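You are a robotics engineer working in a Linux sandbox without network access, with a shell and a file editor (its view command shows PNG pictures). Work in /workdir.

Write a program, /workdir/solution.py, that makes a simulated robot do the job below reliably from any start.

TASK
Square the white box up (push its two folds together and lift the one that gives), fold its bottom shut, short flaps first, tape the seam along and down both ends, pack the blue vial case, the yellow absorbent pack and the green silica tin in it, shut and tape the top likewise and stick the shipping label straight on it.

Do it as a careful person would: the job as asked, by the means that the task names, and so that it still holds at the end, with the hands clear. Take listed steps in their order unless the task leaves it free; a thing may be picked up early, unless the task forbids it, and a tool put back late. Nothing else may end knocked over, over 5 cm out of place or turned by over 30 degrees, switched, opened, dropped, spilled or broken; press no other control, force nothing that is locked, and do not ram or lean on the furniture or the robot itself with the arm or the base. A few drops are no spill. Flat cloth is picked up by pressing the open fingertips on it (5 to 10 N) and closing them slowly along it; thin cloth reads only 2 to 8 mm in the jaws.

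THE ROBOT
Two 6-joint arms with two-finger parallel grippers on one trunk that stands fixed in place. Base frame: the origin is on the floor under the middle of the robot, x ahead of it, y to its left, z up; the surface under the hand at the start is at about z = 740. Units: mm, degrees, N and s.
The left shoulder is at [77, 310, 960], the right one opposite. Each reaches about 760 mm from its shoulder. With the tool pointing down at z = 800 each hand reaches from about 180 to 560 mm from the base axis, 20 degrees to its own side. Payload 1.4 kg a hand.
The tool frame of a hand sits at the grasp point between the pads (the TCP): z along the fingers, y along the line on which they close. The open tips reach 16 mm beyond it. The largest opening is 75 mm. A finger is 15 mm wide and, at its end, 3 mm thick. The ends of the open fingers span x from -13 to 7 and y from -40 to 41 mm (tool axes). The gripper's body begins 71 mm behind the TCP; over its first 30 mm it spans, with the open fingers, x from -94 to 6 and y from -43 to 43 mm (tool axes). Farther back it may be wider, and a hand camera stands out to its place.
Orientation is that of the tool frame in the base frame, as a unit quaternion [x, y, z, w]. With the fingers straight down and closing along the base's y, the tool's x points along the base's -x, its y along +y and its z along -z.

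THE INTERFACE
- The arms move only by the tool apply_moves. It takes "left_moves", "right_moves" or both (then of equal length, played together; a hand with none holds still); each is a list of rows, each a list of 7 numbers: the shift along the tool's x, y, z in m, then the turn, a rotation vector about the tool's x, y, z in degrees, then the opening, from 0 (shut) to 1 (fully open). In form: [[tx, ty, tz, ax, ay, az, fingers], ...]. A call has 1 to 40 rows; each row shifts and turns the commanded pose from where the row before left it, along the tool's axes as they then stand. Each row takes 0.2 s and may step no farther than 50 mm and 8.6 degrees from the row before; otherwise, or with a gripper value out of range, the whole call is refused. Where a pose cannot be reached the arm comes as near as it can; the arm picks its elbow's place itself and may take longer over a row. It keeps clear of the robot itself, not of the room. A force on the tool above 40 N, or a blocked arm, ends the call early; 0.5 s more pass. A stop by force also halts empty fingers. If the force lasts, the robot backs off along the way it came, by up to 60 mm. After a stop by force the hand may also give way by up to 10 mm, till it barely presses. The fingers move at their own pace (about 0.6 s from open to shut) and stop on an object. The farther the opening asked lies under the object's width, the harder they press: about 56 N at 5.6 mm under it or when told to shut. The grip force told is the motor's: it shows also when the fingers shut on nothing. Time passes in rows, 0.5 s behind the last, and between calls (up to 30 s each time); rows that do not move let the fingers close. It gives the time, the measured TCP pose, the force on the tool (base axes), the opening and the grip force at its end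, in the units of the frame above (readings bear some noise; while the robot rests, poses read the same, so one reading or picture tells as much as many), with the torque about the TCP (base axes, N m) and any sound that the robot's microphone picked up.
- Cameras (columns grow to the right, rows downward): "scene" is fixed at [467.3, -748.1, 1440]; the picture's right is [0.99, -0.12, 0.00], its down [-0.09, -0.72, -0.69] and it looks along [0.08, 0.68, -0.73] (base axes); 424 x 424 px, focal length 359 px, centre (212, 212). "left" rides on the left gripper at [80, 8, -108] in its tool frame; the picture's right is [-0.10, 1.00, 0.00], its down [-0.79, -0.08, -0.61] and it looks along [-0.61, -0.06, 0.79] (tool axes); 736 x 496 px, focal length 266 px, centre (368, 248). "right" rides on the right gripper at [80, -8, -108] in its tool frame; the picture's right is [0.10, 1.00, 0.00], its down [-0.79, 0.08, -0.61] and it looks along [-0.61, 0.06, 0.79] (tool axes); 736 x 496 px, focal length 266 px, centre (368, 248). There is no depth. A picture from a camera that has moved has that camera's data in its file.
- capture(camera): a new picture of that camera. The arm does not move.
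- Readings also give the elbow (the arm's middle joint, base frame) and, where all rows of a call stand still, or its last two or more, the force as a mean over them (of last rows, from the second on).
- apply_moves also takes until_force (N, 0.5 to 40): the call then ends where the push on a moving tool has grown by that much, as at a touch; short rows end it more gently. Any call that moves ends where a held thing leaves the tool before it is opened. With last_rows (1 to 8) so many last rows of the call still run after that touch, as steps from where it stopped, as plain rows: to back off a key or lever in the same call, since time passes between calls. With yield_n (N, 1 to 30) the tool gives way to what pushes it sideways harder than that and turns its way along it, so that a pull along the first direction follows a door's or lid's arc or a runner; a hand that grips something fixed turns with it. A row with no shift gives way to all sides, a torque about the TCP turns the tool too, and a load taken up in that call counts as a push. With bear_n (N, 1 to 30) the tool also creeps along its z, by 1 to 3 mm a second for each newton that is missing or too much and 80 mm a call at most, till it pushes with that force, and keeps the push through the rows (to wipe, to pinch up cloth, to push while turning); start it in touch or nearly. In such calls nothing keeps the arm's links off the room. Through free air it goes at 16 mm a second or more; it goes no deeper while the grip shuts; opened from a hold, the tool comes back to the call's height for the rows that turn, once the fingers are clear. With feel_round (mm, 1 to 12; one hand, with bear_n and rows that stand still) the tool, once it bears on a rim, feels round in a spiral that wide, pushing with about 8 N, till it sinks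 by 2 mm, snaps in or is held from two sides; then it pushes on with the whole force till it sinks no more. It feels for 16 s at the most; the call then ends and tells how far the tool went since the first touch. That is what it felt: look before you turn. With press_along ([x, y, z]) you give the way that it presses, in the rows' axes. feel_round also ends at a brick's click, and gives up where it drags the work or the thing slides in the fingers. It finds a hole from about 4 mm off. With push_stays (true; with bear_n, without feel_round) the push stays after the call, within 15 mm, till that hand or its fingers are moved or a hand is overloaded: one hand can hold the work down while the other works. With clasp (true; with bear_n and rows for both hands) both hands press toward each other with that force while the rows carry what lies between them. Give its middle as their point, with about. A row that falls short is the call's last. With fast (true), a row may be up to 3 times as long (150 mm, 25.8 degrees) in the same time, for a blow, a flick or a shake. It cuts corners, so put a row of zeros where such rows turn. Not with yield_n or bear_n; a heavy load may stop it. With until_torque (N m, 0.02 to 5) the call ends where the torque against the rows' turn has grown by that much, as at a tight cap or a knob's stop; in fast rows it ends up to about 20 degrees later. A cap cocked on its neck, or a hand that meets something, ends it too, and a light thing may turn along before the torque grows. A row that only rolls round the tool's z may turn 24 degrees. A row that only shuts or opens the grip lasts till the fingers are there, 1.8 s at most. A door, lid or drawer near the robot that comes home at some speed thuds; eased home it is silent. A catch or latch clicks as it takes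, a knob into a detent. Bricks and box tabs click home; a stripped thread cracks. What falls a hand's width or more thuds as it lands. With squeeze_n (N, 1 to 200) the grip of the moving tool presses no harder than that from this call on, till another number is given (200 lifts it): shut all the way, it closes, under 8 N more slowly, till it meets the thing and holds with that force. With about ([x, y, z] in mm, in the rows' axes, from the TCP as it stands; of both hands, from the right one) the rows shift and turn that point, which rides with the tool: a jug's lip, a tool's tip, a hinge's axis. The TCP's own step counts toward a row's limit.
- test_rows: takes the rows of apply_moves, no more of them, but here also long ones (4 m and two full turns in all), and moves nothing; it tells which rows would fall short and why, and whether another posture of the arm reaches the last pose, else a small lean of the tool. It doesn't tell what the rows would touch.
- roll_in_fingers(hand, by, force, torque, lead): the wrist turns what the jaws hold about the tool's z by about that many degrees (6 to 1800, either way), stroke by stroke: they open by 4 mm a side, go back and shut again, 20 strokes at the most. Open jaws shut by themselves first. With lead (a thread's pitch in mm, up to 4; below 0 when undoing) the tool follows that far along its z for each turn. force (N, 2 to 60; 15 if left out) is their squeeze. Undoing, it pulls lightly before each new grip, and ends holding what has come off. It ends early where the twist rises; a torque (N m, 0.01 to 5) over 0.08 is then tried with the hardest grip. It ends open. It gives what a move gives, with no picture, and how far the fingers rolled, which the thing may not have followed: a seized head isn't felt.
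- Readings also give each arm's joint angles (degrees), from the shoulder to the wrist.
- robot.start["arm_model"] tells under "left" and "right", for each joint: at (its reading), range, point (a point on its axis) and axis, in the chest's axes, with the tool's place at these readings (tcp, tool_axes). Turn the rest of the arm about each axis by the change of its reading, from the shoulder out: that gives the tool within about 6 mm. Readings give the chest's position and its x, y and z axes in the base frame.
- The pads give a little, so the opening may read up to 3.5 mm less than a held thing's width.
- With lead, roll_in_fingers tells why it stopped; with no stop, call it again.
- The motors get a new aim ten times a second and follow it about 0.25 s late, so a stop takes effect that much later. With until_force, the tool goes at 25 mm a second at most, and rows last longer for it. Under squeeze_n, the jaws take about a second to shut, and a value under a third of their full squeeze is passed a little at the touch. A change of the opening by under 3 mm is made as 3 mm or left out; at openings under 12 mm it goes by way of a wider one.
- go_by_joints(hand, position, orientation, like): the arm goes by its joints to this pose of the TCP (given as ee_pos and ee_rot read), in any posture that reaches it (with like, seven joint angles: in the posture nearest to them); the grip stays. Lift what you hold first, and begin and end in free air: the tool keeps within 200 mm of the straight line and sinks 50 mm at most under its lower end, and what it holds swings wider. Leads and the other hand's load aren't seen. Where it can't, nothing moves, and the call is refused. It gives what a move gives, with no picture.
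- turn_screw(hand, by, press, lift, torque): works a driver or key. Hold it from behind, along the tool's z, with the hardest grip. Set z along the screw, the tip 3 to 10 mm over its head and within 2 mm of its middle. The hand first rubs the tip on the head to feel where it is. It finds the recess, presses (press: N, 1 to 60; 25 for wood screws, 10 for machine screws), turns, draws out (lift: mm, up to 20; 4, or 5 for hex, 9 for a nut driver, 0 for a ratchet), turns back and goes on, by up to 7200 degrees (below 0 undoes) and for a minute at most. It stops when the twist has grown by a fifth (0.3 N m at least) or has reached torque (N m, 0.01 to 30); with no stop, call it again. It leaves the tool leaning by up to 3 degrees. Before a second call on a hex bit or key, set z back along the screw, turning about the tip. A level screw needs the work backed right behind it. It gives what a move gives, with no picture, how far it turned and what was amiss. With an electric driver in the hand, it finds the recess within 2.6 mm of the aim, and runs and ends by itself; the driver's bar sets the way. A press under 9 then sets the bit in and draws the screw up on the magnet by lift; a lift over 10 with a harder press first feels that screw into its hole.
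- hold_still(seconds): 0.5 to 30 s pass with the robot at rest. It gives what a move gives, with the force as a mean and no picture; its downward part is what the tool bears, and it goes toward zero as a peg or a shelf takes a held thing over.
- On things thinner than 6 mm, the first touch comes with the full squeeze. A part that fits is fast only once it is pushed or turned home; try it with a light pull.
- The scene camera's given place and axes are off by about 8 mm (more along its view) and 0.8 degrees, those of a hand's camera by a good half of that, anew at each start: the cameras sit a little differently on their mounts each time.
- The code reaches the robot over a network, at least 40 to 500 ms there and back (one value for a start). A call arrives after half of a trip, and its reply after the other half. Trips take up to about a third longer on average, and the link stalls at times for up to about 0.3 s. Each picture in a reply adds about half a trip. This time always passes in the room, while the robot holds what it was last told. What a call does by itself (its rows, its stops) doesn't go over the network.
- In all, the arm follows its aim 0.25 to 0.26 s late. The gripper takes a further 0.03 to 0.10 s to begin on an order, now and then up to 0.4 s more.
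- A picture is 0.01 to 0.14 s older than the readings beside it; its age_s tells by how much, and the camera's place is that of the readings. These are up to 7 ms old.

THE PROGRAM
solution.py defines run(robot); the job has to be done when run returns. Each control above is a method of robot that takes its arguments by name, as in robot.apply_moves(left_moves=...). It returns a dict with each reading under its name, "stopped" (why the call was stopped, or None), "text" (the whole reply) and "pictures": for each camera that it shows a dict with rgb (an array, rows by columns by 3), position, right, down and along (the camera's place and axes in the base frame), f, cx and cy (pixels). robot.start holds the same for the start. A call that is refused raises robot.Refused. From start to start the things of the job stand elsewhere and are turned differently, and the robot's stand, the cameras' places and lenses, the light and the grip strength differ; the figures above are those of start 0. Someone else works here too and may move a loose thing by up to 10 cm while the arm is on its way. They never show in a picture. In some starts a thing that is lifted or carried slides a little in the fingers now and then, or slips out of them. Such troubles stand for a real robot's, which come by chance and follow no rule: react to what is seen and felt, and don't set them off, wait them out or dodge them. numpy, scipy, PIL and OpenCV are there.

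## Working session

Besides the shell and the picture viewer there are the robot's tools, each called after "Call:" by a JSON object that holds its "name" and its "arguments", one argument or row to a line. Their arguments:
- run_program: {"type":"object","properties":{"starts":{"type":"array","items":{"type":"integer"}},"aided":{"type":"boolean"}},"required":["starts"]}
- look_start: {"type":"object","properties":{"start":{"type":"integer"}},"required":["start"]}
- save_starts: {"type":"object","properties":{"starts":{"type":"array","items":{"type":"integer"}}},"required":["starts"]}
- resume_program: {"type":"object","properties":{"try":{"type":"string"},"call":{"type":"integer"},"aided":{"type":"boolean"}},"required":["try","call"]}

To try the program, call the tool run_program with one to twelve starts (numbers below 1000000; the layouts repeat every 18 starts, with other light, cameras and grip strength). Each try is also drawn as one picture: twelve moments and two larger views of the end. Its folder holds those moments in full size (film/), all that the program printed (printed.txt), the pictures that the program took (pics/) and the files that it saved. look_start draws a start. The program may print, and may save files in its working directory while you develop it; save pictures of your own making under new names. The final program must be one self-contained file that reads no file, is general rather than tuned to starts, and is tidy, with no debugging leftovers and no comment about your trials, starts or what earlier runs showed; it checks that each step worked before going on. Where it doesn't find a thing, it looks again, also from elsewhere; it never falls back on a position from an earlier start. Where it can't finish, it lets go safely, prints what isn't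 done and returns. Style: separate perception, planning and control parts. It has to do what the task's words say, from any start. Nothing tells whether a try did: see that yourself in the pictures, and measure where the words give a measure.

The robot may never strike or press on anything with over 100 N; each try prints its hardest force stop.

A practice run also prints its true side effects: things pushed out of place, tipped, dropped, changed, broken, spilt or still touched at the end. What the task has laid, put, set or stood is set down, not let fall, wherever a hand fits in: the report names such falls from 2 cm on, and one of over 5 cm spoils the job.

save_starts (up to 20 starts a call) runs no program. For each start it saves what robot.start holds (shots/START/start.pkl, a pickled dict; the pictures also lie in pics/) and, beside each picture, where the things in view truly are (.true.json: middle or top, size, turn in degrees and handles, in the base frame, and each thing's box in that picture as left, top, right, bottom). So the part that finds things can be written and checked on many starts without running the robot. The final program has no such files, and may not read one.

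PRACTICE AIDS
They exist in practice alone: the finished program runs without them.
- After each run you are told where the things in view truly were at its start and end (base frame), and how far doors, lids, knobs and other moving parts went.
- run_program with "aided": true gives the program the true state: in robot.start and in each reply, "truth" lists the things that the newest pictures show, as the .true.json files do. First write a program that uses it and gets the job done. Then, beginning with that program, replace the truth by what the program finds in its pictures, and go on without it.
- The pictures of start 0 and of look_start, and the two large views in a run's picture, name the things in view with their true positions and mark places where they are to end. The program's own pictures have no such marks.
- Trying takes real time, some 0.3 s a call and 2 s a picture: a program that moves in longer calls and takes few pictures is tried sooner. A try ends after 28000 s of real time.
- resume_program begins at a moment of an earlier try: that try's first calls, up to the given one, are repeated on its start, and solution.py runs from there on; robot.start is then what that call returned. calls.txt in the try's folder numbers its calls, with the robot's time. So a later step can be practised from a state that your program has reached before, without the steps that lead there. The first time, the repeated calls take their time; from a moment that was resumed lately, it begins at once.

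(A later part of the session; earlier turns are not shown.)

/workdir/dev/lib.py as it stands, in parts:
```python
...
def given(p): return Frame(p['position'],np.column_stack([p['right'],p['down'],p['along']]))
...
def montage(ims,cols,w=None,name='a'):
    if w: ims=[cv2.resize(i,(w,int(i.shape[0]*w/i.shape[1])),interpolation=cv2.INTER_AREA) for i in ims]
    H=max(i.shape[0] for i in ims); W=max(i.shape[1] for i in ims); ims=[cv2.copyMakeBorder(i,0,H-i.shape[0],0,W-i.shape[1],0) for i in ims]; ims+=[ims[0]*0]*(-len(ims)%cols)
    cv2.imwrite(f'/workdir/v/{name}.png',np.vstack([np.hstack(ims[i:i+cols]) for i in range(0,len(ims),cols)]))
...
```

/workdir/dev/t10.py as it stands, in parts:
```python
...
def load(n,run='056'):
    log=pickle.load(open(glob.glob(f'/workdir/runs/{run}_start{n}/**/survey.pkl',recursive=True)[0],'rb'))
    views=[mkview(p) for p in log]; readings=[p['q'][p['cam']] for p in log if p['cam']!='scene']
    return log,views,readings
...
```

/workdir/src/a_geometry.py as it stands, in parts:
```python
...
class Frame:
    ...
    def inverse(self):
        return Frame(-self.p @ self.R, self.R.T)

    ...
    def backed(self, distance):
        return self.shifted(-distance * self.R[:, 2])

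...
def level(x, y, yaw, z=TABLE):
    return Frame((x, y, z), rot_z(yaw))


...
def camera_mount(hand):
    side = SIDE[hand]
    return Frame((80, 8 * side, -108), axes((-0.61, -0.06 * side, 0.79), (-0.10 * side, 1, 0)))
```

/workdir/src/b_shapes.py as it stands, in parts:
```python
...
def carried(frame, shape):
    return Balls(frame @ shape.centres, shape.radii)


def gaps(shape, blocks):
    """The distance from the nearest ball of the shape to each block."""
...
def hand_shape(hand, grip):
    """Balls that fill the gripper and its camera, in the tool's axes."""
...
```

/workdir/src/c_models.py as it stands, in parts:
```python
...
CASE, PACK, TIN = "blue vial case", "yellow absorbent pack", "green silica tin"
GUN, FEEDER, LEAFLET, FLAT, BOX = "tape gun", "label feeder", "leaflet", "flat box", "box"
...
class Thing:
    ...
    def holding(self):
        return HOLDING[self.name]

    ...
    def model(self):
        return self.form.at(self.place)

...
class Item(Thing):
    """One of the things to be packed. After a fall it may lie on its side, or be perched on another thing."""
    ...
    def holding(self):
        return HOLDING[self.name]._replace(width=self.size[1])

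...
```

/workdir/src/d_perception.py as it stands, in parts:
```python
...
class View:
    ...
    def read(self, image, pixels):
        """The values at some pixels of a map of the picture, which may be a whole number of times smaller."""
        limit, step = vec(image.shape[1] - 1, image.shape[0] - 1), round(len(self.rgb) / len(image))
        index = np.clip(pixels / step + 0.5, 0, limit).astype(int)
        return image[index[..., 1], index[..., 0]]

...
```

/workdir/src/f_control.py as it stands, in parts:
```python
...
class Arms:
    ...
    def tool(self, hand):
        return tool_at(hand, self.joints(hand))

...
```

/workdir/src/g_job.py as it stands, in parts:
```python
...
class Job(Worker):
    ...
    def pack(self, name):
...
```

```bash
cd /workdir && ls runs/164_start184/pics | sort -n | sed -n '330,420p' | tr '\n' ' '; echo; cat runs/164_start184/pics/$(ls runs/164_start184/pics | sort -n | grep json | tail -1); sed -n 1,60p dev/lib.py
```

```text
409_scene.png 417_left.json 417_left.png 418_right.json 418_right.png 419_scene.json 419_scene.png 421_right.json 421_right.png 425_left.json 425_left.png 426_right.json 426_right.png 427_scene.json 427_scene.png 430_left.json 430_left.png 431_scene.json 431_scene.png 441_left.json 441_left.png 442_right.json 442_right.png 443_scene.json 443_scene.png 447_left.json 447_left.png 448_right.json 448_right.png 449_scene.json 449_scene.png 452_left.json 452_left.png 453_scene.json 453_scene.png 463_left.json 463_left.png 464_right.json 464_right.png 465_scene.json 465_scene.png 466_left.json 466_left.png 467_right.json 467_right.png 468_scene.json 468_scene.png 470_left.json 470_left.png 471_right.json 471_right.png 472_scene.json 472_scene.png 474_left.json 474_left.png 475_right.json 475_right.png 476_scene.json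 476_scene.png 478_left.json 478_left.png 479_right.json 479_right.png 480_scene.json 480_scene.png 482_left.json 482_left.png 483_right.json 483_right.png 484_scene.json 484_scene.png 486_left.json 486_left.png 487_right.json 487_right.png 488_scene.json 488_scene.png 490_left.json 490_left.png 491_right.json 491_right.png 492_scene.json 492_scene.png 496_left.json 496_left.png 497_right.json 497_right.png 498_scene.json 498_scene.png 501_left.json 501_left.png 
{"position": [299.6, -688.7, 1423.4], "right": [0.946, -0.3241, 0.0], "down": [-0.2277, -0.6646, -0.7117], "along": [0.2306, 0.6733, -0.7025], "f": 387.3, "cx": 212.0, "cy": 212.0, "age_s": 0.104}import pickle,glob,time,sys
for f in sorted(glob.glob('/workdir/src/[a-y]_*.py')): exec(compile(open(f).read(),f,'exec'))
exec(open('/workdir/dev/harness.py').read())
np.set_printoptions(precision=1,suppress=True,linewidth=200)
def given(p): return Frame(p['position'],np.column_stack([p['right'],p['down'],p['along']]))
def mkview(p,white=np.ones(3)):
    c=p['cam']; robot=balls(*(arm_shape(h,p['q'][h],p['w'][h]/75) for h in HANDS))
    return View(c,p,given(p) if c=='scene' else tool_at(c,p['q'][c])@camera_mount(c),robot,white,110)
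def truth_of(log):
    T={}
    for p in log:
        t=p['truth'] or []; t=t['things'] if isinstance(t,dict) else t
        for x in t: T[x['name']]=x
    return T
def true_frames(T):
    o={}
    for n,k,d in ((CASE,CASE,0),(PACK,PACK,0),(TIN,TIN,0),(GUN,'red tape gun',0),(FEEDER,'label feeder',90)):
        if k in T: o[n]=level(*T[k]['centre'][:2],T[k]['yaw']+d)
    if GUN in o: o[GUN]=o[GUN]@Frame((37.5,8.5,0))
    if 'white box' in T: o[FLAT]=level(*T['white box']['centre'][:2],T['white box']['yaw']+90)@Frame((0,-75,0))
    if 'box leaflet' in T: o[LEAFLET]=level(*T['box leaflet']['centre'][:2],T['box leaflet']['yaw']+90)@Frame((-96.5,0,0))
    return o
def overlay(view,model,blocks=(),scale=1):
    im=cv2.resize(view.rgb[:,:,::-1],None,fx=scale,fy=scale,interpolation=cv2.INTER_CUBIC); m=cv2.resize(view.free,im.shape[1::-1])==0; im[m]=(im[m]*0.7+[60,0,0]).astype(np.uint8)
    s=view.shows(model.edges,[*model.blocks,*blocks]); u=(view.project(model.edges[s])[0]+.5)*scale-.5
    for x in u: cv2.circle(im,tuple((x*16).astype(int).tolist()),20,(255,0,255),-1,cv2.LINE_AA,4)
    return im
def montage(ims,cols,w=None,name='a'):
    if w: ims=[cv2.resize(i,(w,int(i.shape[0]*w/i.shape[1])),interpolation=cv2.INTER_AREA) for i in ims]
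    H=max(i.shape[0] for i in ims); W=max(i.shape[1] for i in ims); ims=[cv2.copyMakeBorder(i,0,H-i.shape[0],0,W-i.shape[1],0) for i in ims]; ims+=[ims[0]*0]*(-len(ims)%cols)
    cv2.imwrite(f'/workdir/v/{name}.png',np.vstack([np.hstack(ims[i:i+cols]) for i in range(0,len(ims),cols)]))
def diff(a,b,period=360): return np.r_[(a.p-b.p)[:2],wrap(a.yaw-b.yaw,period)]

def look_of(r,n):
    o=loads(open(glob.glob(f'/workdir/runs/{r}*/look{int(n):03d}.pkl')[0],'rb').read()); vs=[]
    for name,p,cam,free,white in o['views']:
        v=View(name,{**p,'rgb':cv2.imdecode(p['rgb'],1)},cam,None,white,110); v.free=cv2.imdecode(free,0); vs.append(v)
    b=Bench(); b.near,b.right,b.left=o['bench']; b.things.update(o['things']); o['views'],o['bench']=vs,b; return o
```

```bash
cd /workdir && cat > dev/t.py <<'E'
exec(open('/workdir/dev/lib.py').read())
import os
d='/workdir/runs/164_start184/pics/'
fs=sorted((f for f in os.listdir(d) if f.endswith('png')),key=lambda f:int(f.split('_')[0]))
sel=[f for f in fs if 440<=int(f.split('_')[0])<=545]
print(sel)
calls=[l.split() for l in open('/workdir/runs/164_start184/calls.txt')]
print(' '.join(f"{c[0]}:{c[1]}{c[3][0]}" for c in calls[425:490]))
E
OMP_NUM_THREADS=1 python dev/t.py
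```

```text
['441_left.png', '442_right.png', '443_scene.png', '447_left.png', '448_right.png', '449_scene.png', '452_left.png', '453_scene.png', '463_left.png', '464_right.png', '465_scene.png', '466_left.png', '467_right.png', '468_scene.png', '470_left.png', '471_right.png', '472_scene.png', '474_left.png', '475_right.png', '476_scene.png', '478_left.png', '479_right.png', '480_scene.png', '482_left.png', '483_right.png', '484_scene.png', '486_left.png', '487_right.png', '488_scene.png', '490_left.png', '491_right.png', '492_scene.png', '496_left.png', '497_right.png', '498_scene.png', '501_left.png', '502_scene.png', '512_left.png', '513_right.png', '514_scene.png', '515_left.png', '516_right.png', '517_scene.png', '519_left.png', '520_right.png', '521_scene.png', '523_left.png', '524_right.png', '525_scene.png', '527_left.png', '528_right.png', '529_scene.png', '531_left.png', '532_right.png', '533_scene.png', '535_left.png', '536_right.png', '537_scene.png', '539_left.png', '540_right.png', '541_scene.png', '545_left.png']
426:1011.1a 427:1012.1g 428:1013.3g 429:1014.4g 430:1015.7a 431:1018.8a 432:1020.1a 433:1023.0a 434:1027.6a 435:1028.0c 436:1028.6c 437:1029.2c 438:1031.4c 439:1032.1c 440:1032.7c 441:1033.9a 442:1034.3c 443:1034.8c 444:1035.3c 445:1038.6a 446:1039.0c 447:1039.6c 448:1040.3c 449:1046.8a 450:1047.2c 451:1047.8c 452:1048.3c 453:1052.4a 454:1052.7c 455:1053.4c 456:1054.0c 457:1058.7a 458:1059.1c 459:1059.6c 460:1060.2c 461:1062.8a 462:1063.2c 463:1063.7c 464:1064.4c 465:1099.8a 466:1100.9g 467:1102.2g 468:1102.5c 469:1103.1c 470:1103.7c 471:1105.4a 472:1107.1a 473:1107.4c 474:1108.0c 475:1111.5a 476:1112.6g 477:1113.8g 478:1114.8g 479:1116.1a 480:1119.0a 481:1120.2a 482:1123.3a 483:1128.0a 484:1128.5c 485:1129.0c 486:1129.5c 487:1131.6c 488:1132.2c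 489:1132.8c 490:1134.0a
```

```bash
cd /workdir && cat > dev/t.py <<'E'
exec(open('/workdir/dev/lib.py').read())
d='/workdir/runs/164_start184/pics/'
ims=[]
for f in '449_scene 452_left 453_scene 463_left 464_right 465_scene 466_left 467_right 468_scene 470_left 474_left 496_left'.split():
    im=cv2.imread(d+f+'.png'); 
    if 'scene' in f: im=cv2.resize(im[60:300,40:396],(736,496),interpolation=cv2.INTER_CUBIC)
    cv2.putText(im,f,(5,25),0,0.9,(0,255,255),2); ims.append(im)
montage(ims,3,560)
E
OMP_NUM_THREADS=1 python dev/t.py
```

```text
(no output)
```

View /workdir/v/a.png

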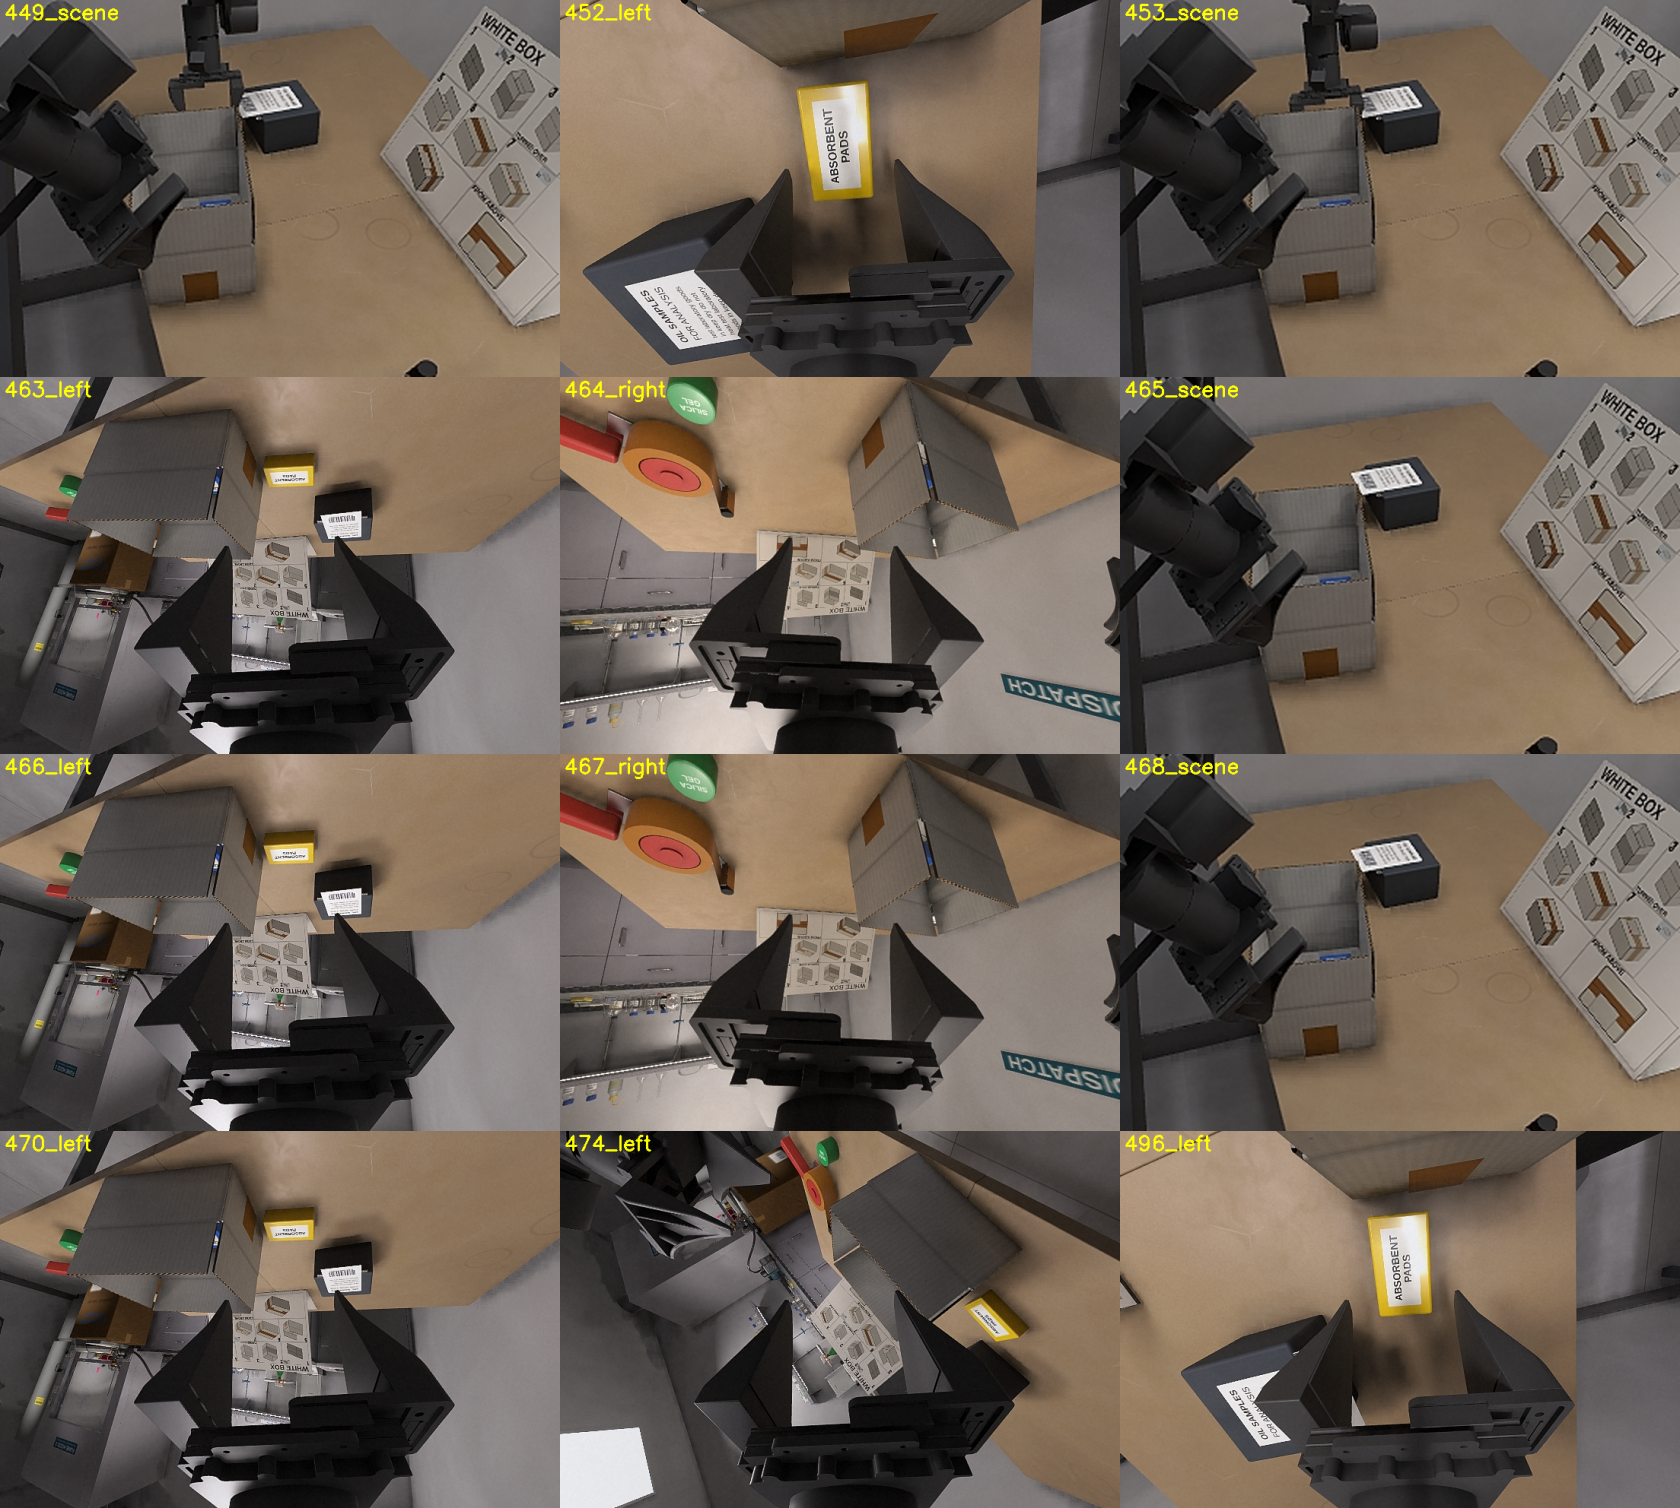

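```bash
cd /workdir && cat > dev/t.py <<'E'
exec(open('/workdir/dev/lib.py').read())
import os,json
d='/workdir/runs/164_start184/pics/'
fs=sorted((f for f in os.listdir(d) if f.endswith('png')),key=lambda f:int(f.split('_')[0]))
# pairs left, scene without right
n={int(f.split('_')[0]):f for f in fs}
sel=[k for k in n if 'left' in n[k] and 'scene' in n.get(k+1,'') and 380<k<900]
print(sel)
ims=[]
for k in sel:
    p=json.load(open(d+n[k].replace('png','json')))
    cam=given(p); tool=cam@camera_mount('left').inverse
    print(k,tool.p,tool.R[:,2].round(2).tolist(),tool.R[:,0].round(2).tolist())
    im=cv2.imread(d+n[k]); cv2.putText(im,n[k],(5,25),0,0.9,(0,255,255),2); ims.append(im)
montage(ims[:16],4,420)
E
OMP_NUM_THREADS=1 python dev/t.py; grep -n "def arm_shape" -B32 -A22 src/b_shapes.py; grep -n "FEEDER" src/c_models.py
```

```text
[401, 430, 452, 501, 550, 599, 648, 697, 758, 764, 793]
401 [482.3 289.8 811.4] [0.03, 0.04, -1.0] [-0.08, -1.0, -0.05]
430 [482.4 165.4 800.8] [-0.03, -0.29, -0.96] [-0.31, -0.91, 0.28]
452 [484.1 167.5 800.8] [-0.03, -0.29, -0.96] [-0.31, -0.91, 0.29]
501 [483.7 165.3 801.1] [-0.02, -0.3, -0.95] [-0.29, -0.91, 0.29]
550 [485.5 165.2 802.8] [-0.03, -0.29, -0.96] [-0.3, -0.91, 0.29]
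599 [483.2 163.8 802.2] [-0.03, -0.29, -0.96] [-0.31, -0.91, 0.29]
648 [483.3 164.7 802.5] [-0.03, -0.3, -0.95] [-0.31, -0.91, 0.29]
697 [483.9 165.8 802.6] [-0.03, -0.29, -0.96] [-0.3, -0.91, 0.29]
758 [394.2 196.7 800.9] [-0.04, -0.3, -0.95] [-0.31, -0.9, 0.3]
764 [409.2 450.2 774.7] [-0.23, 0.2, -0.95] [-0.68, 0.67, 0.31]
793 [413.8 446.2 802.6] [0.26, -0.19, -0.95] [-0.65, 0.69, -0.32]
44-    return (cdist(a.centres[i], b.centres[j]) - radii - np.minimum(0.3 * radii, 12)).min()
45-
46-
47-def finger_points():
48-    """Points on the skin of one finger of a shut gripper, in the tool's axes."""
49-    sections = ((16, -12, 3), (-19, -33, 10), (-45, -55, 19), (-68, -94, 27))
50-    points = []
51-    for lower, upper in zip(sections, sections[1:]):
52-        for z, fin, thickness in np.linspace(lower, upper, 3, endpoint=upper is sections[-1]):
53-            points += [line((fin, y, z), (6, y, z), 16) for y in (0, thickness)]
54-    return np.vstack(points)
55-
56-
57-FINGER = finger_points()
58-PALM = np.array(list(product(np.linspace(-88, 0, 7), np.linspace(-39, 39, 6), (-77, -95))))
59-ARM_LINKS = {1: balls((line((0, 0, 60), (0, 0, 264), 35), 48)),
60-             2: balls((line((-60, 0, 30), (-60, 0, 245), 25), 36)),
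61-             3: balls((line((0, -20, 0), (0, 20, 0), 20), 38), (line(ZERO, (0, 0, 74), 25), 36)),
62-             4: balls((line((-45, 0, 0), (20, 0, 0), 20), 36))}
63-TRUNK = [block((20, 0, 840), (300, 900, 110)), block((20, 0, 1100), (90, 90, 500))]
64-
65-
66-@lru_cache(maxsize=64)
67-def hand_shape(hand, grip):
68-    """Balls that fill the gripper and its camera, in the tool's axes."""
69-    finger = FINGER + vec(0, grip * FULL_OPENING / 2, 0)
70-    camera = camera_mount(hand).p
71-    return balls((finger, 0), (finger * vec(1, -1, 1), 0), (PALM, 7),
72-                 (line((-10, 0, -112), camera, 10), 6), (camera + vec(2, 0, -2), 17),
73-                 (line((-44, 0, -125), (-44, 0, -166), 14), 35))
74-
75-
76:def arm_shape(hand, q, grip):
77-    frames = chain(hand, q)
78-    links = [carried(frames[k], shape) for k, shape in ARM_LINKS.items()]
79-    return balls(carried(frames[-1], hand_shape(hand, grip)), *links)
80-
81-
82-def guarded(hand, q, shape):
83-    """An arm's shape with the room round its elbow and wrist that the robot keeps the other arm out of."""
84-    frames = chain(hand, q)
85-    return balls(shape, (frames[2] @ vec(-60, 0, 0), 110), (frames[4] @ vec(-72, 0, 0), 40))
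83:GUN, FEEDER, LEAFLET, FLAT, BOX = "tape gun", "label feeder", "leaflet", "flat box", "box"
85:LABEL, BARE_FEEDER = "shipping label", "empty feeder"
86:LOOSE = (*ITEM_SIZE, GUN, FEEDER)
117:FEEDER_BODY = cuboid((107, 118, 73), "dark", (4.7, 0, 36.5))
123:    FEEDER: joined(FEEDER_BODY, cuboid(LABEL_SIZE, "white", LABEL_PLACE, 6)),
124:    BARE_FEEDER: FEEDER_BODY,
```

View /workdir/v/a.png

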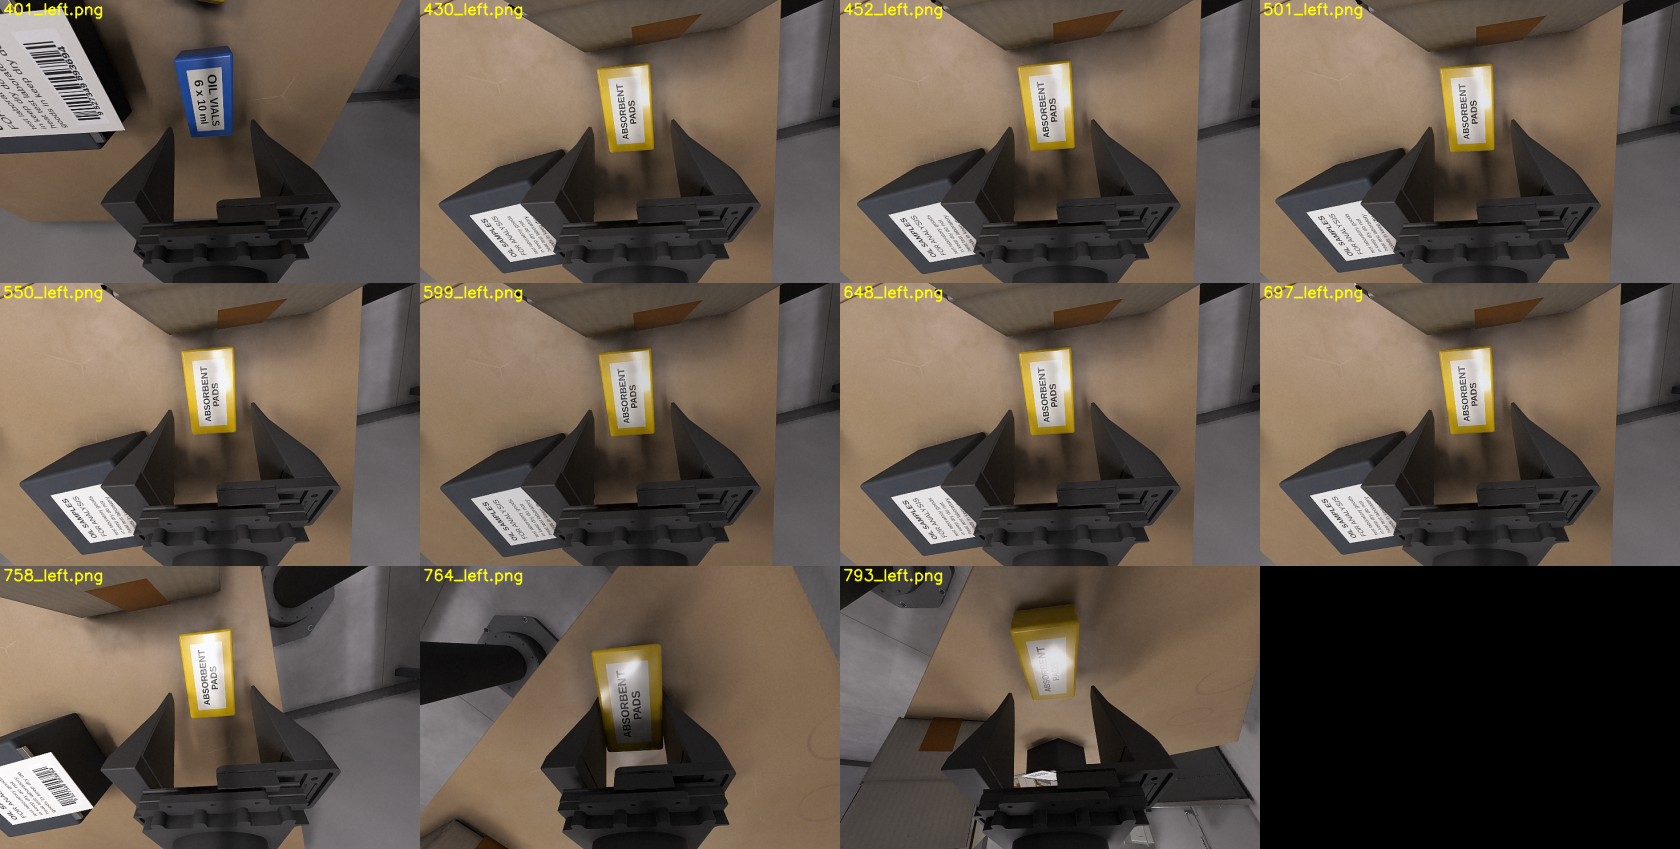

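```bash
cd /workdir && sed -n 80,130p src/c_models.py; cat src/e_planning2.py; sed -n 428,490p src/e_planning3.py
```

```text
# --- things that lie on the table; their frames are on it -----------------------------

CASE, PACK, TIN = "blue vial case", "yellow absorbent pack", "green silica tin"
GUN, FEEDER, LEAFLET, FLAT, BOX = "tape gun", "label feeder", "leaflet", "flat box", "box"
ITEM_SIZE = {CASE: vec(85, 50, 38), PACK: vec(90, 52, 30), TIN: vec(48, 48, 36)}
LABEL, BARE_FEEDER = "shipping label", "empty feeder"
LOOSE = (*ITEM_SIZE, GUN, FEEDER)
LABEL_SIZE, LABEL_PLACE, LABEL_PINCH = vec(114, 76, 0), vec(-25.7, 0, 75.5), 17.0
LABEL_BED = vec(*product(range(-40, 21, 6), range(-28, 29, 7), [LABEL_PLACE[2]]))
ROLLER, ROLLER_RADIUS, HANDLE = vec(104.5, -59.5, 29), 12.0, vec(-125, -27.5, 29)
HUB, HUB_RADIUS = vec(0, 0, 54), 37.5

# How each thing is held: its width in the fingers, how far they open for it, the squeeze, and its weight.
Holding = namedtuple("Holding", "width opening squeeze weight")
HOLDING = {CASE: Holding(50, 1.0, 15, 1), PACK: Holding(51, 1.0, 10, 0.5), TIN: Holding(48, 1.0, 15, 0.5),
           GUN: Holding(21, 0.7, 200, 4), LABEL: Holding(0, 0.45, 200, 0)}


def flat_box_model():
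    """Its x lies along the folds, and the fold that gives is at y = -185."""
    corners = []
    for side in (-1, 1):
        corners += [((126.8 * side, -178, 13), (126.8 * side, 28, 13)),
                    ((123 * side, 43, 12.7), (123 * side, 178, 7.8)),
                    ((58 * side, -183.5, 13), (120 * side, -183.5, 13)),
                    ((56 * side, 182.7, 7.8), (118 * side, 182.7, 7.8))]
    return joined(outline(corners), skin_of(cuboid((246, 366, 0), "white", (0, 0, 7), 14)))


def gun_model():
    """The gun lies on its side, with its x from the handle toward the roller."""
    return joined(cuboid((129, 22, 28), "red", HANDLE, 9), drum(ROLLER_RADIUS, 48, "dark", ROLLER),
                  drum(54, 48, "orange", (0, 0, 30), hollow=38), drum(HUB_RADIUS, 0, "red", HUB))


# The tape on its way from the roll to the roller.
LOOSE_TAPE = cuboid((106, 0, 48), "orange", spacing=5).at(Frame((52, -63, 29), rot_z(-9.5)))
FEEDER_BODY = cuboid((107, 118, 73), "dark", (4.7, 0, 36.5))
MODELS = {
    CASE: cuboid(ITEM_SIZE[CASE], "blue", (0, 0, 19), 7),
    PACK: cuboid(ITEM_SIZE[PACK], "yellow", (0, 0, 15), 7),
    TIN: drum(24, 36, "green", (0, 0, 18)),
    GUN: gun_model(),
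    FEEDER: joined(FEEDER_BODY, cuboid(LABEL_SIZE, "white", LABEL_PLACE, 6)),
    BARE_FEEDER: FEEDER_BODY,
    LABEL: cuboid(LABEL_SIZE + 25 * UP, "white", -12 * UP),     # with the room into which it droops
    LEAFLET: cuboid((297, 420, 0), "grey", spacing=20).at(placing((-148.5, 0, 0), ZERO, rot_y(-63))),
    FLAT: flat_box_model(),
}




# --- scripts, and how they are fitted to the table ------------------------------------

# The aims of the hands, the model of the thing that they work on, whether the fingers may touch
# it, the model of a thing that the first of the hands carries, and whether the pose is binding.
Pose = namedtuple("Pose", "aims worked touching carried binding")
Plan = namedtuple("Plan", "values place script worst in_the_way")
# An arm's shape: whole, in two parts, and as the robot takes it to be; its shortfalls toward
# its joints' limits and the table, and those toward the things that stand about.
Posture = namedtuple("Posture", "shape fingers rest as_told strain nearness")
# A shortfall is 0 where there is ample room and 10 where there is none left.
AMPLE, BEARABLE = 4.0, 7.5


class Script(dict):
    """Named runs of poses. A hand that has no aim in a pose stays where it is."""

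    def add(self, name, worked=None, touching=True, carried=None, **aims):
        self.setdefault(name, []).append(Pose(aims, worked, touching, carried, True))

    def then(self, following):
        """Makes the place at which this script ends suit the one that is to follow."""
        self["then"] = [pose._replace(binding=False) for pose in following.poses[::2]]
        return self

    @property
    def poses(self):
        aims, poses = {}, []
        for pose in (pose for run in self.values() for pose in run):
            aims = {**pose.aims, **{hand: aim for hand, aim in aims.items() if hand not in pose.aims}}
            poses.append(pose._replace(aims=aims))
        return poses

    @property
    def sweep(self):
        """Balls for all that moves."""
        groups = []
        for pose in self.poses:
            groups += [arm_shape(hand, joints_at(hand, aim.tool), aim.grip) for hand, aim in pose.aims.items()]
            groups += [bulk(model) for model in (pose.worked, pose.carried) if model]
        return balls(*groups)


class Recipe:
    """Writes a script for things from free values: ranges as (least, usual, most), choices as lists."""

    def __init__(self, write, free, station=None, values=()):
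        self.write, self.free, self.station, self.values = write, free, station, dict(values)

    def __call__(self, *things, **values):
        usual = {name: free[0] if isinstance(free, list) else free[1] for name, free in self.free.items()}
        return self.write(*things, **{**usual, **self.values, **values})

    def given(self, **values):
        """The same recipe with these values settled."""
        free = {name: free for name, free in self.free.items() if name not in values}
        return Recipe(self.write, free, self.station, {**self.values, **values})

    def like(self, values):
        """The same recipe with these values as its usual ones."""
        free = {name: (free[0], values[name], free[2]) if isinstance(free, tuple)
                else sorted(free, key=lambda choice: choice != values[name]) for name, free in self.free.items()}
        return Recipe(self.write, free, self.station, self.values)

    def at(self, station):
        return Recipe(self.write, self.free, station, self.values)

    def here(self):
        return self.at(None)


def recipe(station=None, **free):
    """A station holds the ranges of x, y and yaw within which the thing may be shifted first."""
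    return lambda write: Recipe(write, free, station)


def bulk(model):
    return balls((model.edges[::2], 2.0), (model.skin[::3], 2.0))


def shortfall(room, wanted):
    return 10 * np.maximum(1 - np.asarray(room) / wanted, 0)


class Planner:
    """Tunes a recipe till its poses are within reach and clear of what stands about."""

    def __init__(self, bench, offsets, thing, *also_handled):
        self.bench, self.offsets, self.thing, self.also_handled = bench, offsets, thing, also_handled
        handled = [one.name for one in (thing, *also_handled)]
        others = [other for other in bench.things.values() if other.name not in handled]
        groups = [bench.fixtures] + [other.model.blocks for other in others]
        self.names = np.array(["fixtures"] + [other.name for other in others])
        self.blocks = [b for group in groups for b in group]
        self.firsts = np.cumsum([0] + [len(group) for group in groups[:-1]])
        self.already = np.max([self._crowding(one.model) for one in (thing, *also_handled)], axis=0)
        self._postures = {}

    def plan(self, recipe, movable=(), content_with=AMPLE):
        """A plan for the thing where it stands if that will do, and round the movable items if that can be."""
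        plan = self._plan_at(recipe, None, movable)
        if plan.worst > content_with and recipe.station:
            shifted = self._plan_at(recipe, recipe.station, movable)
            if shifted.worst < plan.worst - 2 * (plan.worst < BEARABLE):
                plan = shifted
        if plan.worst > BEARABLE:
            raise NoRoom(f"there is no room to work on the {self.thing.name}")
        return plan

    def _plan_at(self, recipe, station, movable):
        plan = self._tune(recipe, station, movable)
        if plan.worst < BEARABLE and plan.in_the_way:
            around = self._tune(recipe.like(plan.values), station, ())
            if around.worst < AMPLE:
                return around
        return plan

    def _tune(self, recipe, station, movable):
        ranges = {name: free for name, free in recipe.free.items() if isinstance(free, tuple)}
        choices = {name: free for name, free in recipe.free.items() if isinstance(free, list)}
        choices = [dict(zip(choices, chosen)) for chosen in product(*choices.values())]
        low, usual, high = np.array([*ranges.values(), *(station or ())], float).reshape(-1, 3).T
        scale, fixed = (high - low) / 4, ~np.isin(self.names, list(movable))
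        low, high = (low - usual) / scale, (high - usual) / scale

        def weigh(steps, chosen):
            numbers = usual + steps * scale
            values = {**dict(zip(ranges, numbers)), **chosen}
            place = level(*numbers[-3:]) if station else None
            script = recipe(self.thing.at(place or self.thing.place), *self.also_handled, **values)
            own, others = self.shortfalls(script)
            misfit = np.concatenate([own.ravel(), others[:, fixed].ravel()])
            in_the_way = self.names[~fixed & (others.max(0) > AMPLE)].tolist()
            return np.concatenate([misfit, 0.7 * steps]), Plan(values, place, script, misfit.max(), in_the_way)

        def best(starts, count):
            return sorted(starts, key=lambda start: np.linalg.norm(weigh(*start)[0]))[:count]

        def starts():
            yield from best([(0 * usual, chosen) for chosen in choices], 2)
            yield from best([(0.8 * RANDOM.uniform(low, high), choices[k % len(choices)])
                             for k in range(5 * len(usual))], 8)

        plans = []
        for steps, chosen in starts():
            if len(usual):
                steps = descend(lambda steps: weigh(steps, chosen)[0], steps, low, high)
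            plans.append(weigh(steps, chosen)[1])
            good_enough = min(AMPLE + 0.8 * (len(plans) - 1), BEARABLE - 0.5)
            if min(plan.worst for plan in plans) < good_enough or recipe.station and not station:
                break
        return min(plans, key=lambda plan: plan.worst)

    def _nearness(self, shape, wanted):
        return shortfall(np.minimum.reduceat(gaps(shape, self.blocks), self.firsts), wanted)

    def _crowding(self, model):
        """How far a thing comes too near to each part of the others and, last, to the table's edge."""
        inset = self.bench.inset(model.edges[model.edges[:, 2] < TABLE + 14]).min(initial=99)
        return np.append(shortfall(gaps(bulk(model), self.blocks), 22), shortfall(inset + 35, 35))

    def _posture(self, hand, aim):
        key = hand, aim.grip, aim.tool.p.tobytes(), aim.tool.R.tobytes(), aim.push.tobytes()
        if key not in self._postures:
            if len(self._postures) > 1000:
                self._postures.clear()
            q, told = joints_at(hand, aim.tool), told_joints(hand, aim, self.offsets[hand])
            shape = arm_shape(hand, q, aim.grip)
            fingers, rest = (Balls(*(part[(shape.radii == 0) == kind] for part in shape)) for kind in (True, False))
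            margin = min(joint_margin(q), joint_margin(told) + 1)
            self._postures[key] = Posture(
                shape, fingers, rest, guarded(hand, told, arm_shape(hand, told, aim.grip)),
                shortfall((margin, gaps(rest, [self.bench.table])[0]), (12, 14)), self._nearness(shape, 20))
        return self._postures[key]

    def shortfalls(self, script):
        """For each pose: those of the hands at their work, and those toward each other thing."""
        own, others = [], []
        for pose in script.poses:
            mine, near = np.zeros(11), np.zeros((4, len(self.names)))
            arms = [self._posture(hand, aim) for hand, aim in pose.aims.items()]
            for k, arm in enumerate(arms):
                mine[4 * k:4 * k + 2], near[k] = arm.strain, arm.nearness
                if pose.worked:
                    mine[4 * k + 2] = shortfall(gaps(arm.rest, pose.worked.blocks).min(), 10)
                    mine[4 * k + 3] = shortfall(gaps(arm.fingers, pose.worked.blocks).min() + 11 * pose.touching, 8)
            if len(arms) == 2:
                room = gap_between(arms[0].as_told, arms[1].as_told)
                mine[8] = shortfall(min(room, gap_between(arms[0].shape, arms[1].shape)) if room < 70 else room, 30)
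            if pose.carried:
                near[2] = self._nearness(bulk(pose.carried), 16)
                if len(arms) == 2:
                    mine[9] = shortfall(gaps(arms[1].shape, pose.carried.blocks).min(), 14)
                elif pose.worked and not pose.touching:
                    mine[9] = shortfall(gaps(bulk(pose.carried), pose.worked.blocks).min(), 25)
            if pose.worked:
                crowding = np.maximum(self._crowding(pose.worked) - self.already, 0)
                near[3], mine[10] = np.maximum.reduceat(crowding[:-1], self.firsts), crowding[-1]
            own.append(mine if pose.binding else AMPLE * mine / (mine + 8))
            others.append(near if pose.binding else AMPLE * near / (near + 8))
        return np.array(own), np.vstack(others)

    def free_spot(self, hand, sweep):
        """A place for the thing within easy reach, well away from all else and from a sweep."""
        spots = GRID[::3, ::3].reshape(-1, 3)
        reach = np.linalg.norm((spots - arm_base(hand))[:, :2], axis=1)
        handy = (reach > 260) & (reach < 500) & (self.bench.inset(spots) > 45) & (spots[:, 1] < self.bench.left - 130)
        spots, reach = spots[handy], reach[handy]
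        low = sweep.centres[:, 2] - sweep.radii < TABLE + 60
        swept = (cdist(spots[:, :2], sweep.centres[low, :2]) - sweep.radii[low]).min(1, initial=999)
        beside = np.array([gaps(balls((spot + UP * 25, 0)), self.blocks).min() for spot in spots])
        worth = (np.minimum(swept, 110) + np.minimum(beside, 100) + 0.25 * np.minimum(SIDE[hand] * spots[:, 1], 450)
                 + 0.7 * np.minimum(self.bench.inset(spots), 90) - 0.6 * np.maximum(reach - 410, 0)
                 - 0.05 * np.linalg.norm(spots - self.thing.place.p, axis=1))
        size = self.thing.size[0] / 2
        worth[(swept < size + 20) | (beside < size + 20)] = -np.inf
        if np.isinf(worth.max(initial=-np.inf)):
            raise Trouble(f"there is no free place for the {self.thing.name}")
        return spots[worth.argmax()]


def descend(misfit, values, low, high):
    """The values between bounds, sought from the ones given, that make the sum of squared misfits small."""
    now = misfit(values)
    for _ in range(10):
        if np.abs(now).max() < 1.5:
            break
        slopes = np.column_stack([misfit(values + step * 0.05) - now for step in np.eye(len(values))]) / 0.05
        pull = -slopes.T @ now
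        slopes[:, ((values <= low) & (pull < 0)) | ((values >= high) & (pull > 0))] = 0
        trials = [np.clip(values - np.linalg.solve(slopes.T @ slopes + damping * np.eye(len(values)), slopes.T @ now),
                          low, high) for damping in (0.3, 5, 60, 800)]
        after, best = min(((misfit(trial), trial) for trial in trials), key=lambda pair: pair[0] @ pair[0])
        gain = now @ now - after @ after
        if gain > 0:
            values, now = best, after
        if gain < 1 + 0.03 * now @ now:
            break
    return values
def item_grasp(item, tilt, ahead, flipped, end, spin):
    if item.name == TIN:
        return grasp_of((0, 0, item.size[2] - 12), tilt, flipped, spin - item.place.yaw if item.is_round else end)
    return grasp_of((ahead, 0, item.size[2] - 10), tilt, flipped, end)


@recipe(tilt=(0, 16, 49), spin=(-100, 0, 100), turn=(-90, 0, 90), lift=(12, 20, 120),
        end=[0, 180], flipped=[False, True])
def setting_aside(item, hand, spot, tilt, spin, turn, lift, end, flipped):
    """An oblong item is best laid pointing ahead, as it is then easy to grip for packing.

    The hand tilts less toward the heels of its fingers, which would otherwise graze the table.
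    """
    grasp = item_grasp(item, tilt if flipped else 0.75 * tilt, 0, flipped, end, spin)
    yaw = item.place.yaw if item.is_round else 180 * round(item.place.yaw / 180)
    return moving(item, hand, grasp, level(*spot[:2], yaw + turn), lift)


@recipe(toward=(-70, 0, 70), tilt=(10, 25, 38), roll=(-100, 0, 100), heading=(-70, 0, 70), distance=(60, 100, 130))
def drawing_in(item, hand, toward, tilt, roll, heading, distance):
    """A fingertip on top of an item that cannot be gripped where it lies slides it toward the arm."""
    x, y, _ = item.place.p - arm_base(hand)
    script, outward = Script(), bearing(y, x)
    R, drag = leaning(outward + toward, tilt, outward + toward + roll), rot_z(outward + heading) @ -X

    def add(name, share, height, force=0, pull=0, **other):
        script.result = item.at(item.place.shifted(drag * distance * share))
        aim = touch(Frame(), script.result.place.p - 8 * drag + UP * (item.size[2] + height), R, -UP, force)
        script.add(name, script.result.model, **{hand: aim._replace(push=aim.push + drag * pull)}, **other)

    add("ready", 0, 45, **{OTHER[hand]: REST[OTHER[hand]]})
    for share, height, force, pull in ((0, 0, 0, 0), (0, 0, 6, 0), (0.3, 0, 6, 3), (0.65, 0, 6, 3), (1, 0, 6, 3),
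                                       (1, 0, 0, 0), (1, 45, 0, 0)):
        add("draw", share, height, force, pull)
    return script


@recipe(toward=(-50, 0, 50), tilt=(10, 30, 70), heading=(-60, 0, 60), distance=(50, 120, 160))
def hauling_gun(gun, toward, tilt, heading, distance):
    """The fingertips pinch the boss on the hub of a gun whose handle is out of reach, and slide it toward the arm."""
    x, y, _ = gun.place.p - arm_base("right")
    script, outward = Script(), bearing(y, x)
    R, drag = leaning(outward + toward, tilt, outward + toward), rot_z(outward + heading) @ -X

    def add(name, share, height, force, grip, **other):
        script.result = gun.at(gun.place.shifted(drag * distance * share))
        aim = touch(Frame(), script.result.place @ HUB + UP * height, R, -UP, force, 0.7)
        script.add(name, script.result.model, right=aim._replace(grip=grip), **other)

    add("ready", 0, 45, 0, 0.7, left=REST["left"])
    for force in (0, 4):
        add("take", 0, 0, force, 0.7)
    for share in (0, 0.3, 0.65, 1):
        add("haul", share, 0, -2, 0.0)
    for height in (0, 0, 0, 45):
        add("leave", 1, height, 0, 0.7)
    return script


@recipe(x=(400, 520, 640), y=(-560, -420, -250), yaw=(30, 62, 100), lift=(15, 25, 60), tilt=(-30, 20, 55),
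        flipped=[False, True])
def parking_gun(gun, x, y, yaw, lift, tilt, flipped):
    """The gun is laid down at an angle at which the working grasp is within reach."""
```

```bash
cd /workdir && cat > dev/t.py <<'E'
exec(open('/workdir/dev/lib.py').read())
import os,json
d='/workdir/runs/164_start184/pics/'
feeder=Thing(FEEDER,level(641,240,0)); pack=Item(PACK,level(490,149,-100))
ims=[]
for f in ('452_left','496_left'):
    p=json.load(open(d+f+'.json')); p['rgb']=cv2.imread(d+f+'.png')[:,:,::-1].copy()
    cam=given(p)
    im=cv2.resize(p['rgb'][:,:,::-1],None,fx=1.2,fy=1.2)
    def proj(P):
        c=cam.inverse@P; return (c[:,:2]/c[:,2:]*p['f']+[p['cx'],p['cy']])*1.2
    for th in (feeder,pack):
        for x in proj(th.model.edges): cv2.circle(im,tuple(x.astype(int).tolist()),2,(255,0,255),-1)
    tool=cam@camera_mount('left').inverse
    hs=carried(tool,hand_shape('left',pack.holding.opening))
    for x in proj(hs.centres[:-12]): 
        if abs(x).max()<3000: cv2.circle(im,tuple(x.astype(int).tolist()),2,(0,255,0),-1)
    ims.append(im)
    if f=='452_left':
        for back in (0,-15,-30,-45):
            s=carried(tool.backed(back),hand_shape('left',pack.holding.opening))
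            for b in feeder.model.blocks:
                g=gaps(s,[b]); k=g.argmin(); print(back,round(g.min(),1),g.shape)
montage(ims,2)
E
OMP_NUM_THREADS=1 python dev/t.py; sed -n 1,45p src/b_shapes.py
```

```text
0 33.3 (1,)
0 12.0 (1,)
-15 21.9 (1,)
-15 2.8 (1,)
-30 16.1 (1,)
-30 1.5 (1,)
-45 16.6 (1,)
-45 3.8 (1,)


# ======================================================================================
# Models of the robot and the things
# ======================================================================================

Block = namedtuple("Block", "frame half")
Balls = namedtuple("Balls", "centres radii")


def block(centre, size, R=EYE):
    return Block(Frame(centre, R), np.asarray(size, float) / 2)


def balls(*groups):
    """Joins groups of centres, each with one radius or with its own radii."""
    groups = [(np.atleast_2d(centres), radius) for centres, radius in groups]
    return Balls(np.vstack([c for c, _ in groups]),
                 np.concatenate([np.zeros(len(c)) + radius for c, radius in groups]))


def carried(frame, shape):
    return Balls(frame @ shape.centres, shape.radii)


def gaps(shape, blocks):
    """The distance from the nearest ball of the shape to each block."""
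    places, halves = np.array([(b.frame.p, b.half) for b in blocks]).transpose(1, 0, 2)[..., None]
    local = np.array([b.frame.R.T for b in blocks]) @ (shape.centres.T.copy() - places)
    beyond = np.abs(local) - halves
    distance = np.sqrt((np.maximum(beyond, 0) ** 2).sum(1)) + np.minimum(beyond.max(1), 0)
    return (distance - shape.radii).min(1)


def gap_between(a, b):
    """The room between two arms, with an allowance that grows with the thickness of their parts."""
    def facing(shape, other):
        low, high = (other.centres.T - other.radii).min(1), (other.centres.T + other.radii).max(1)
        distance = np.linalg.norm(shape.centres - np.clip(shape.centres, low, high), axis=1) - shape.radii
        return distance < max(distance.min() + 1, 80)

    i, j = facing(a, b), facing(b, a)
    radii = a.radii[i, None] + b.radii[j]
    return (cdist(a.centres[i], b.centres[j]) - radii - np.minimum(0.3 * radii, 12)).min()
```

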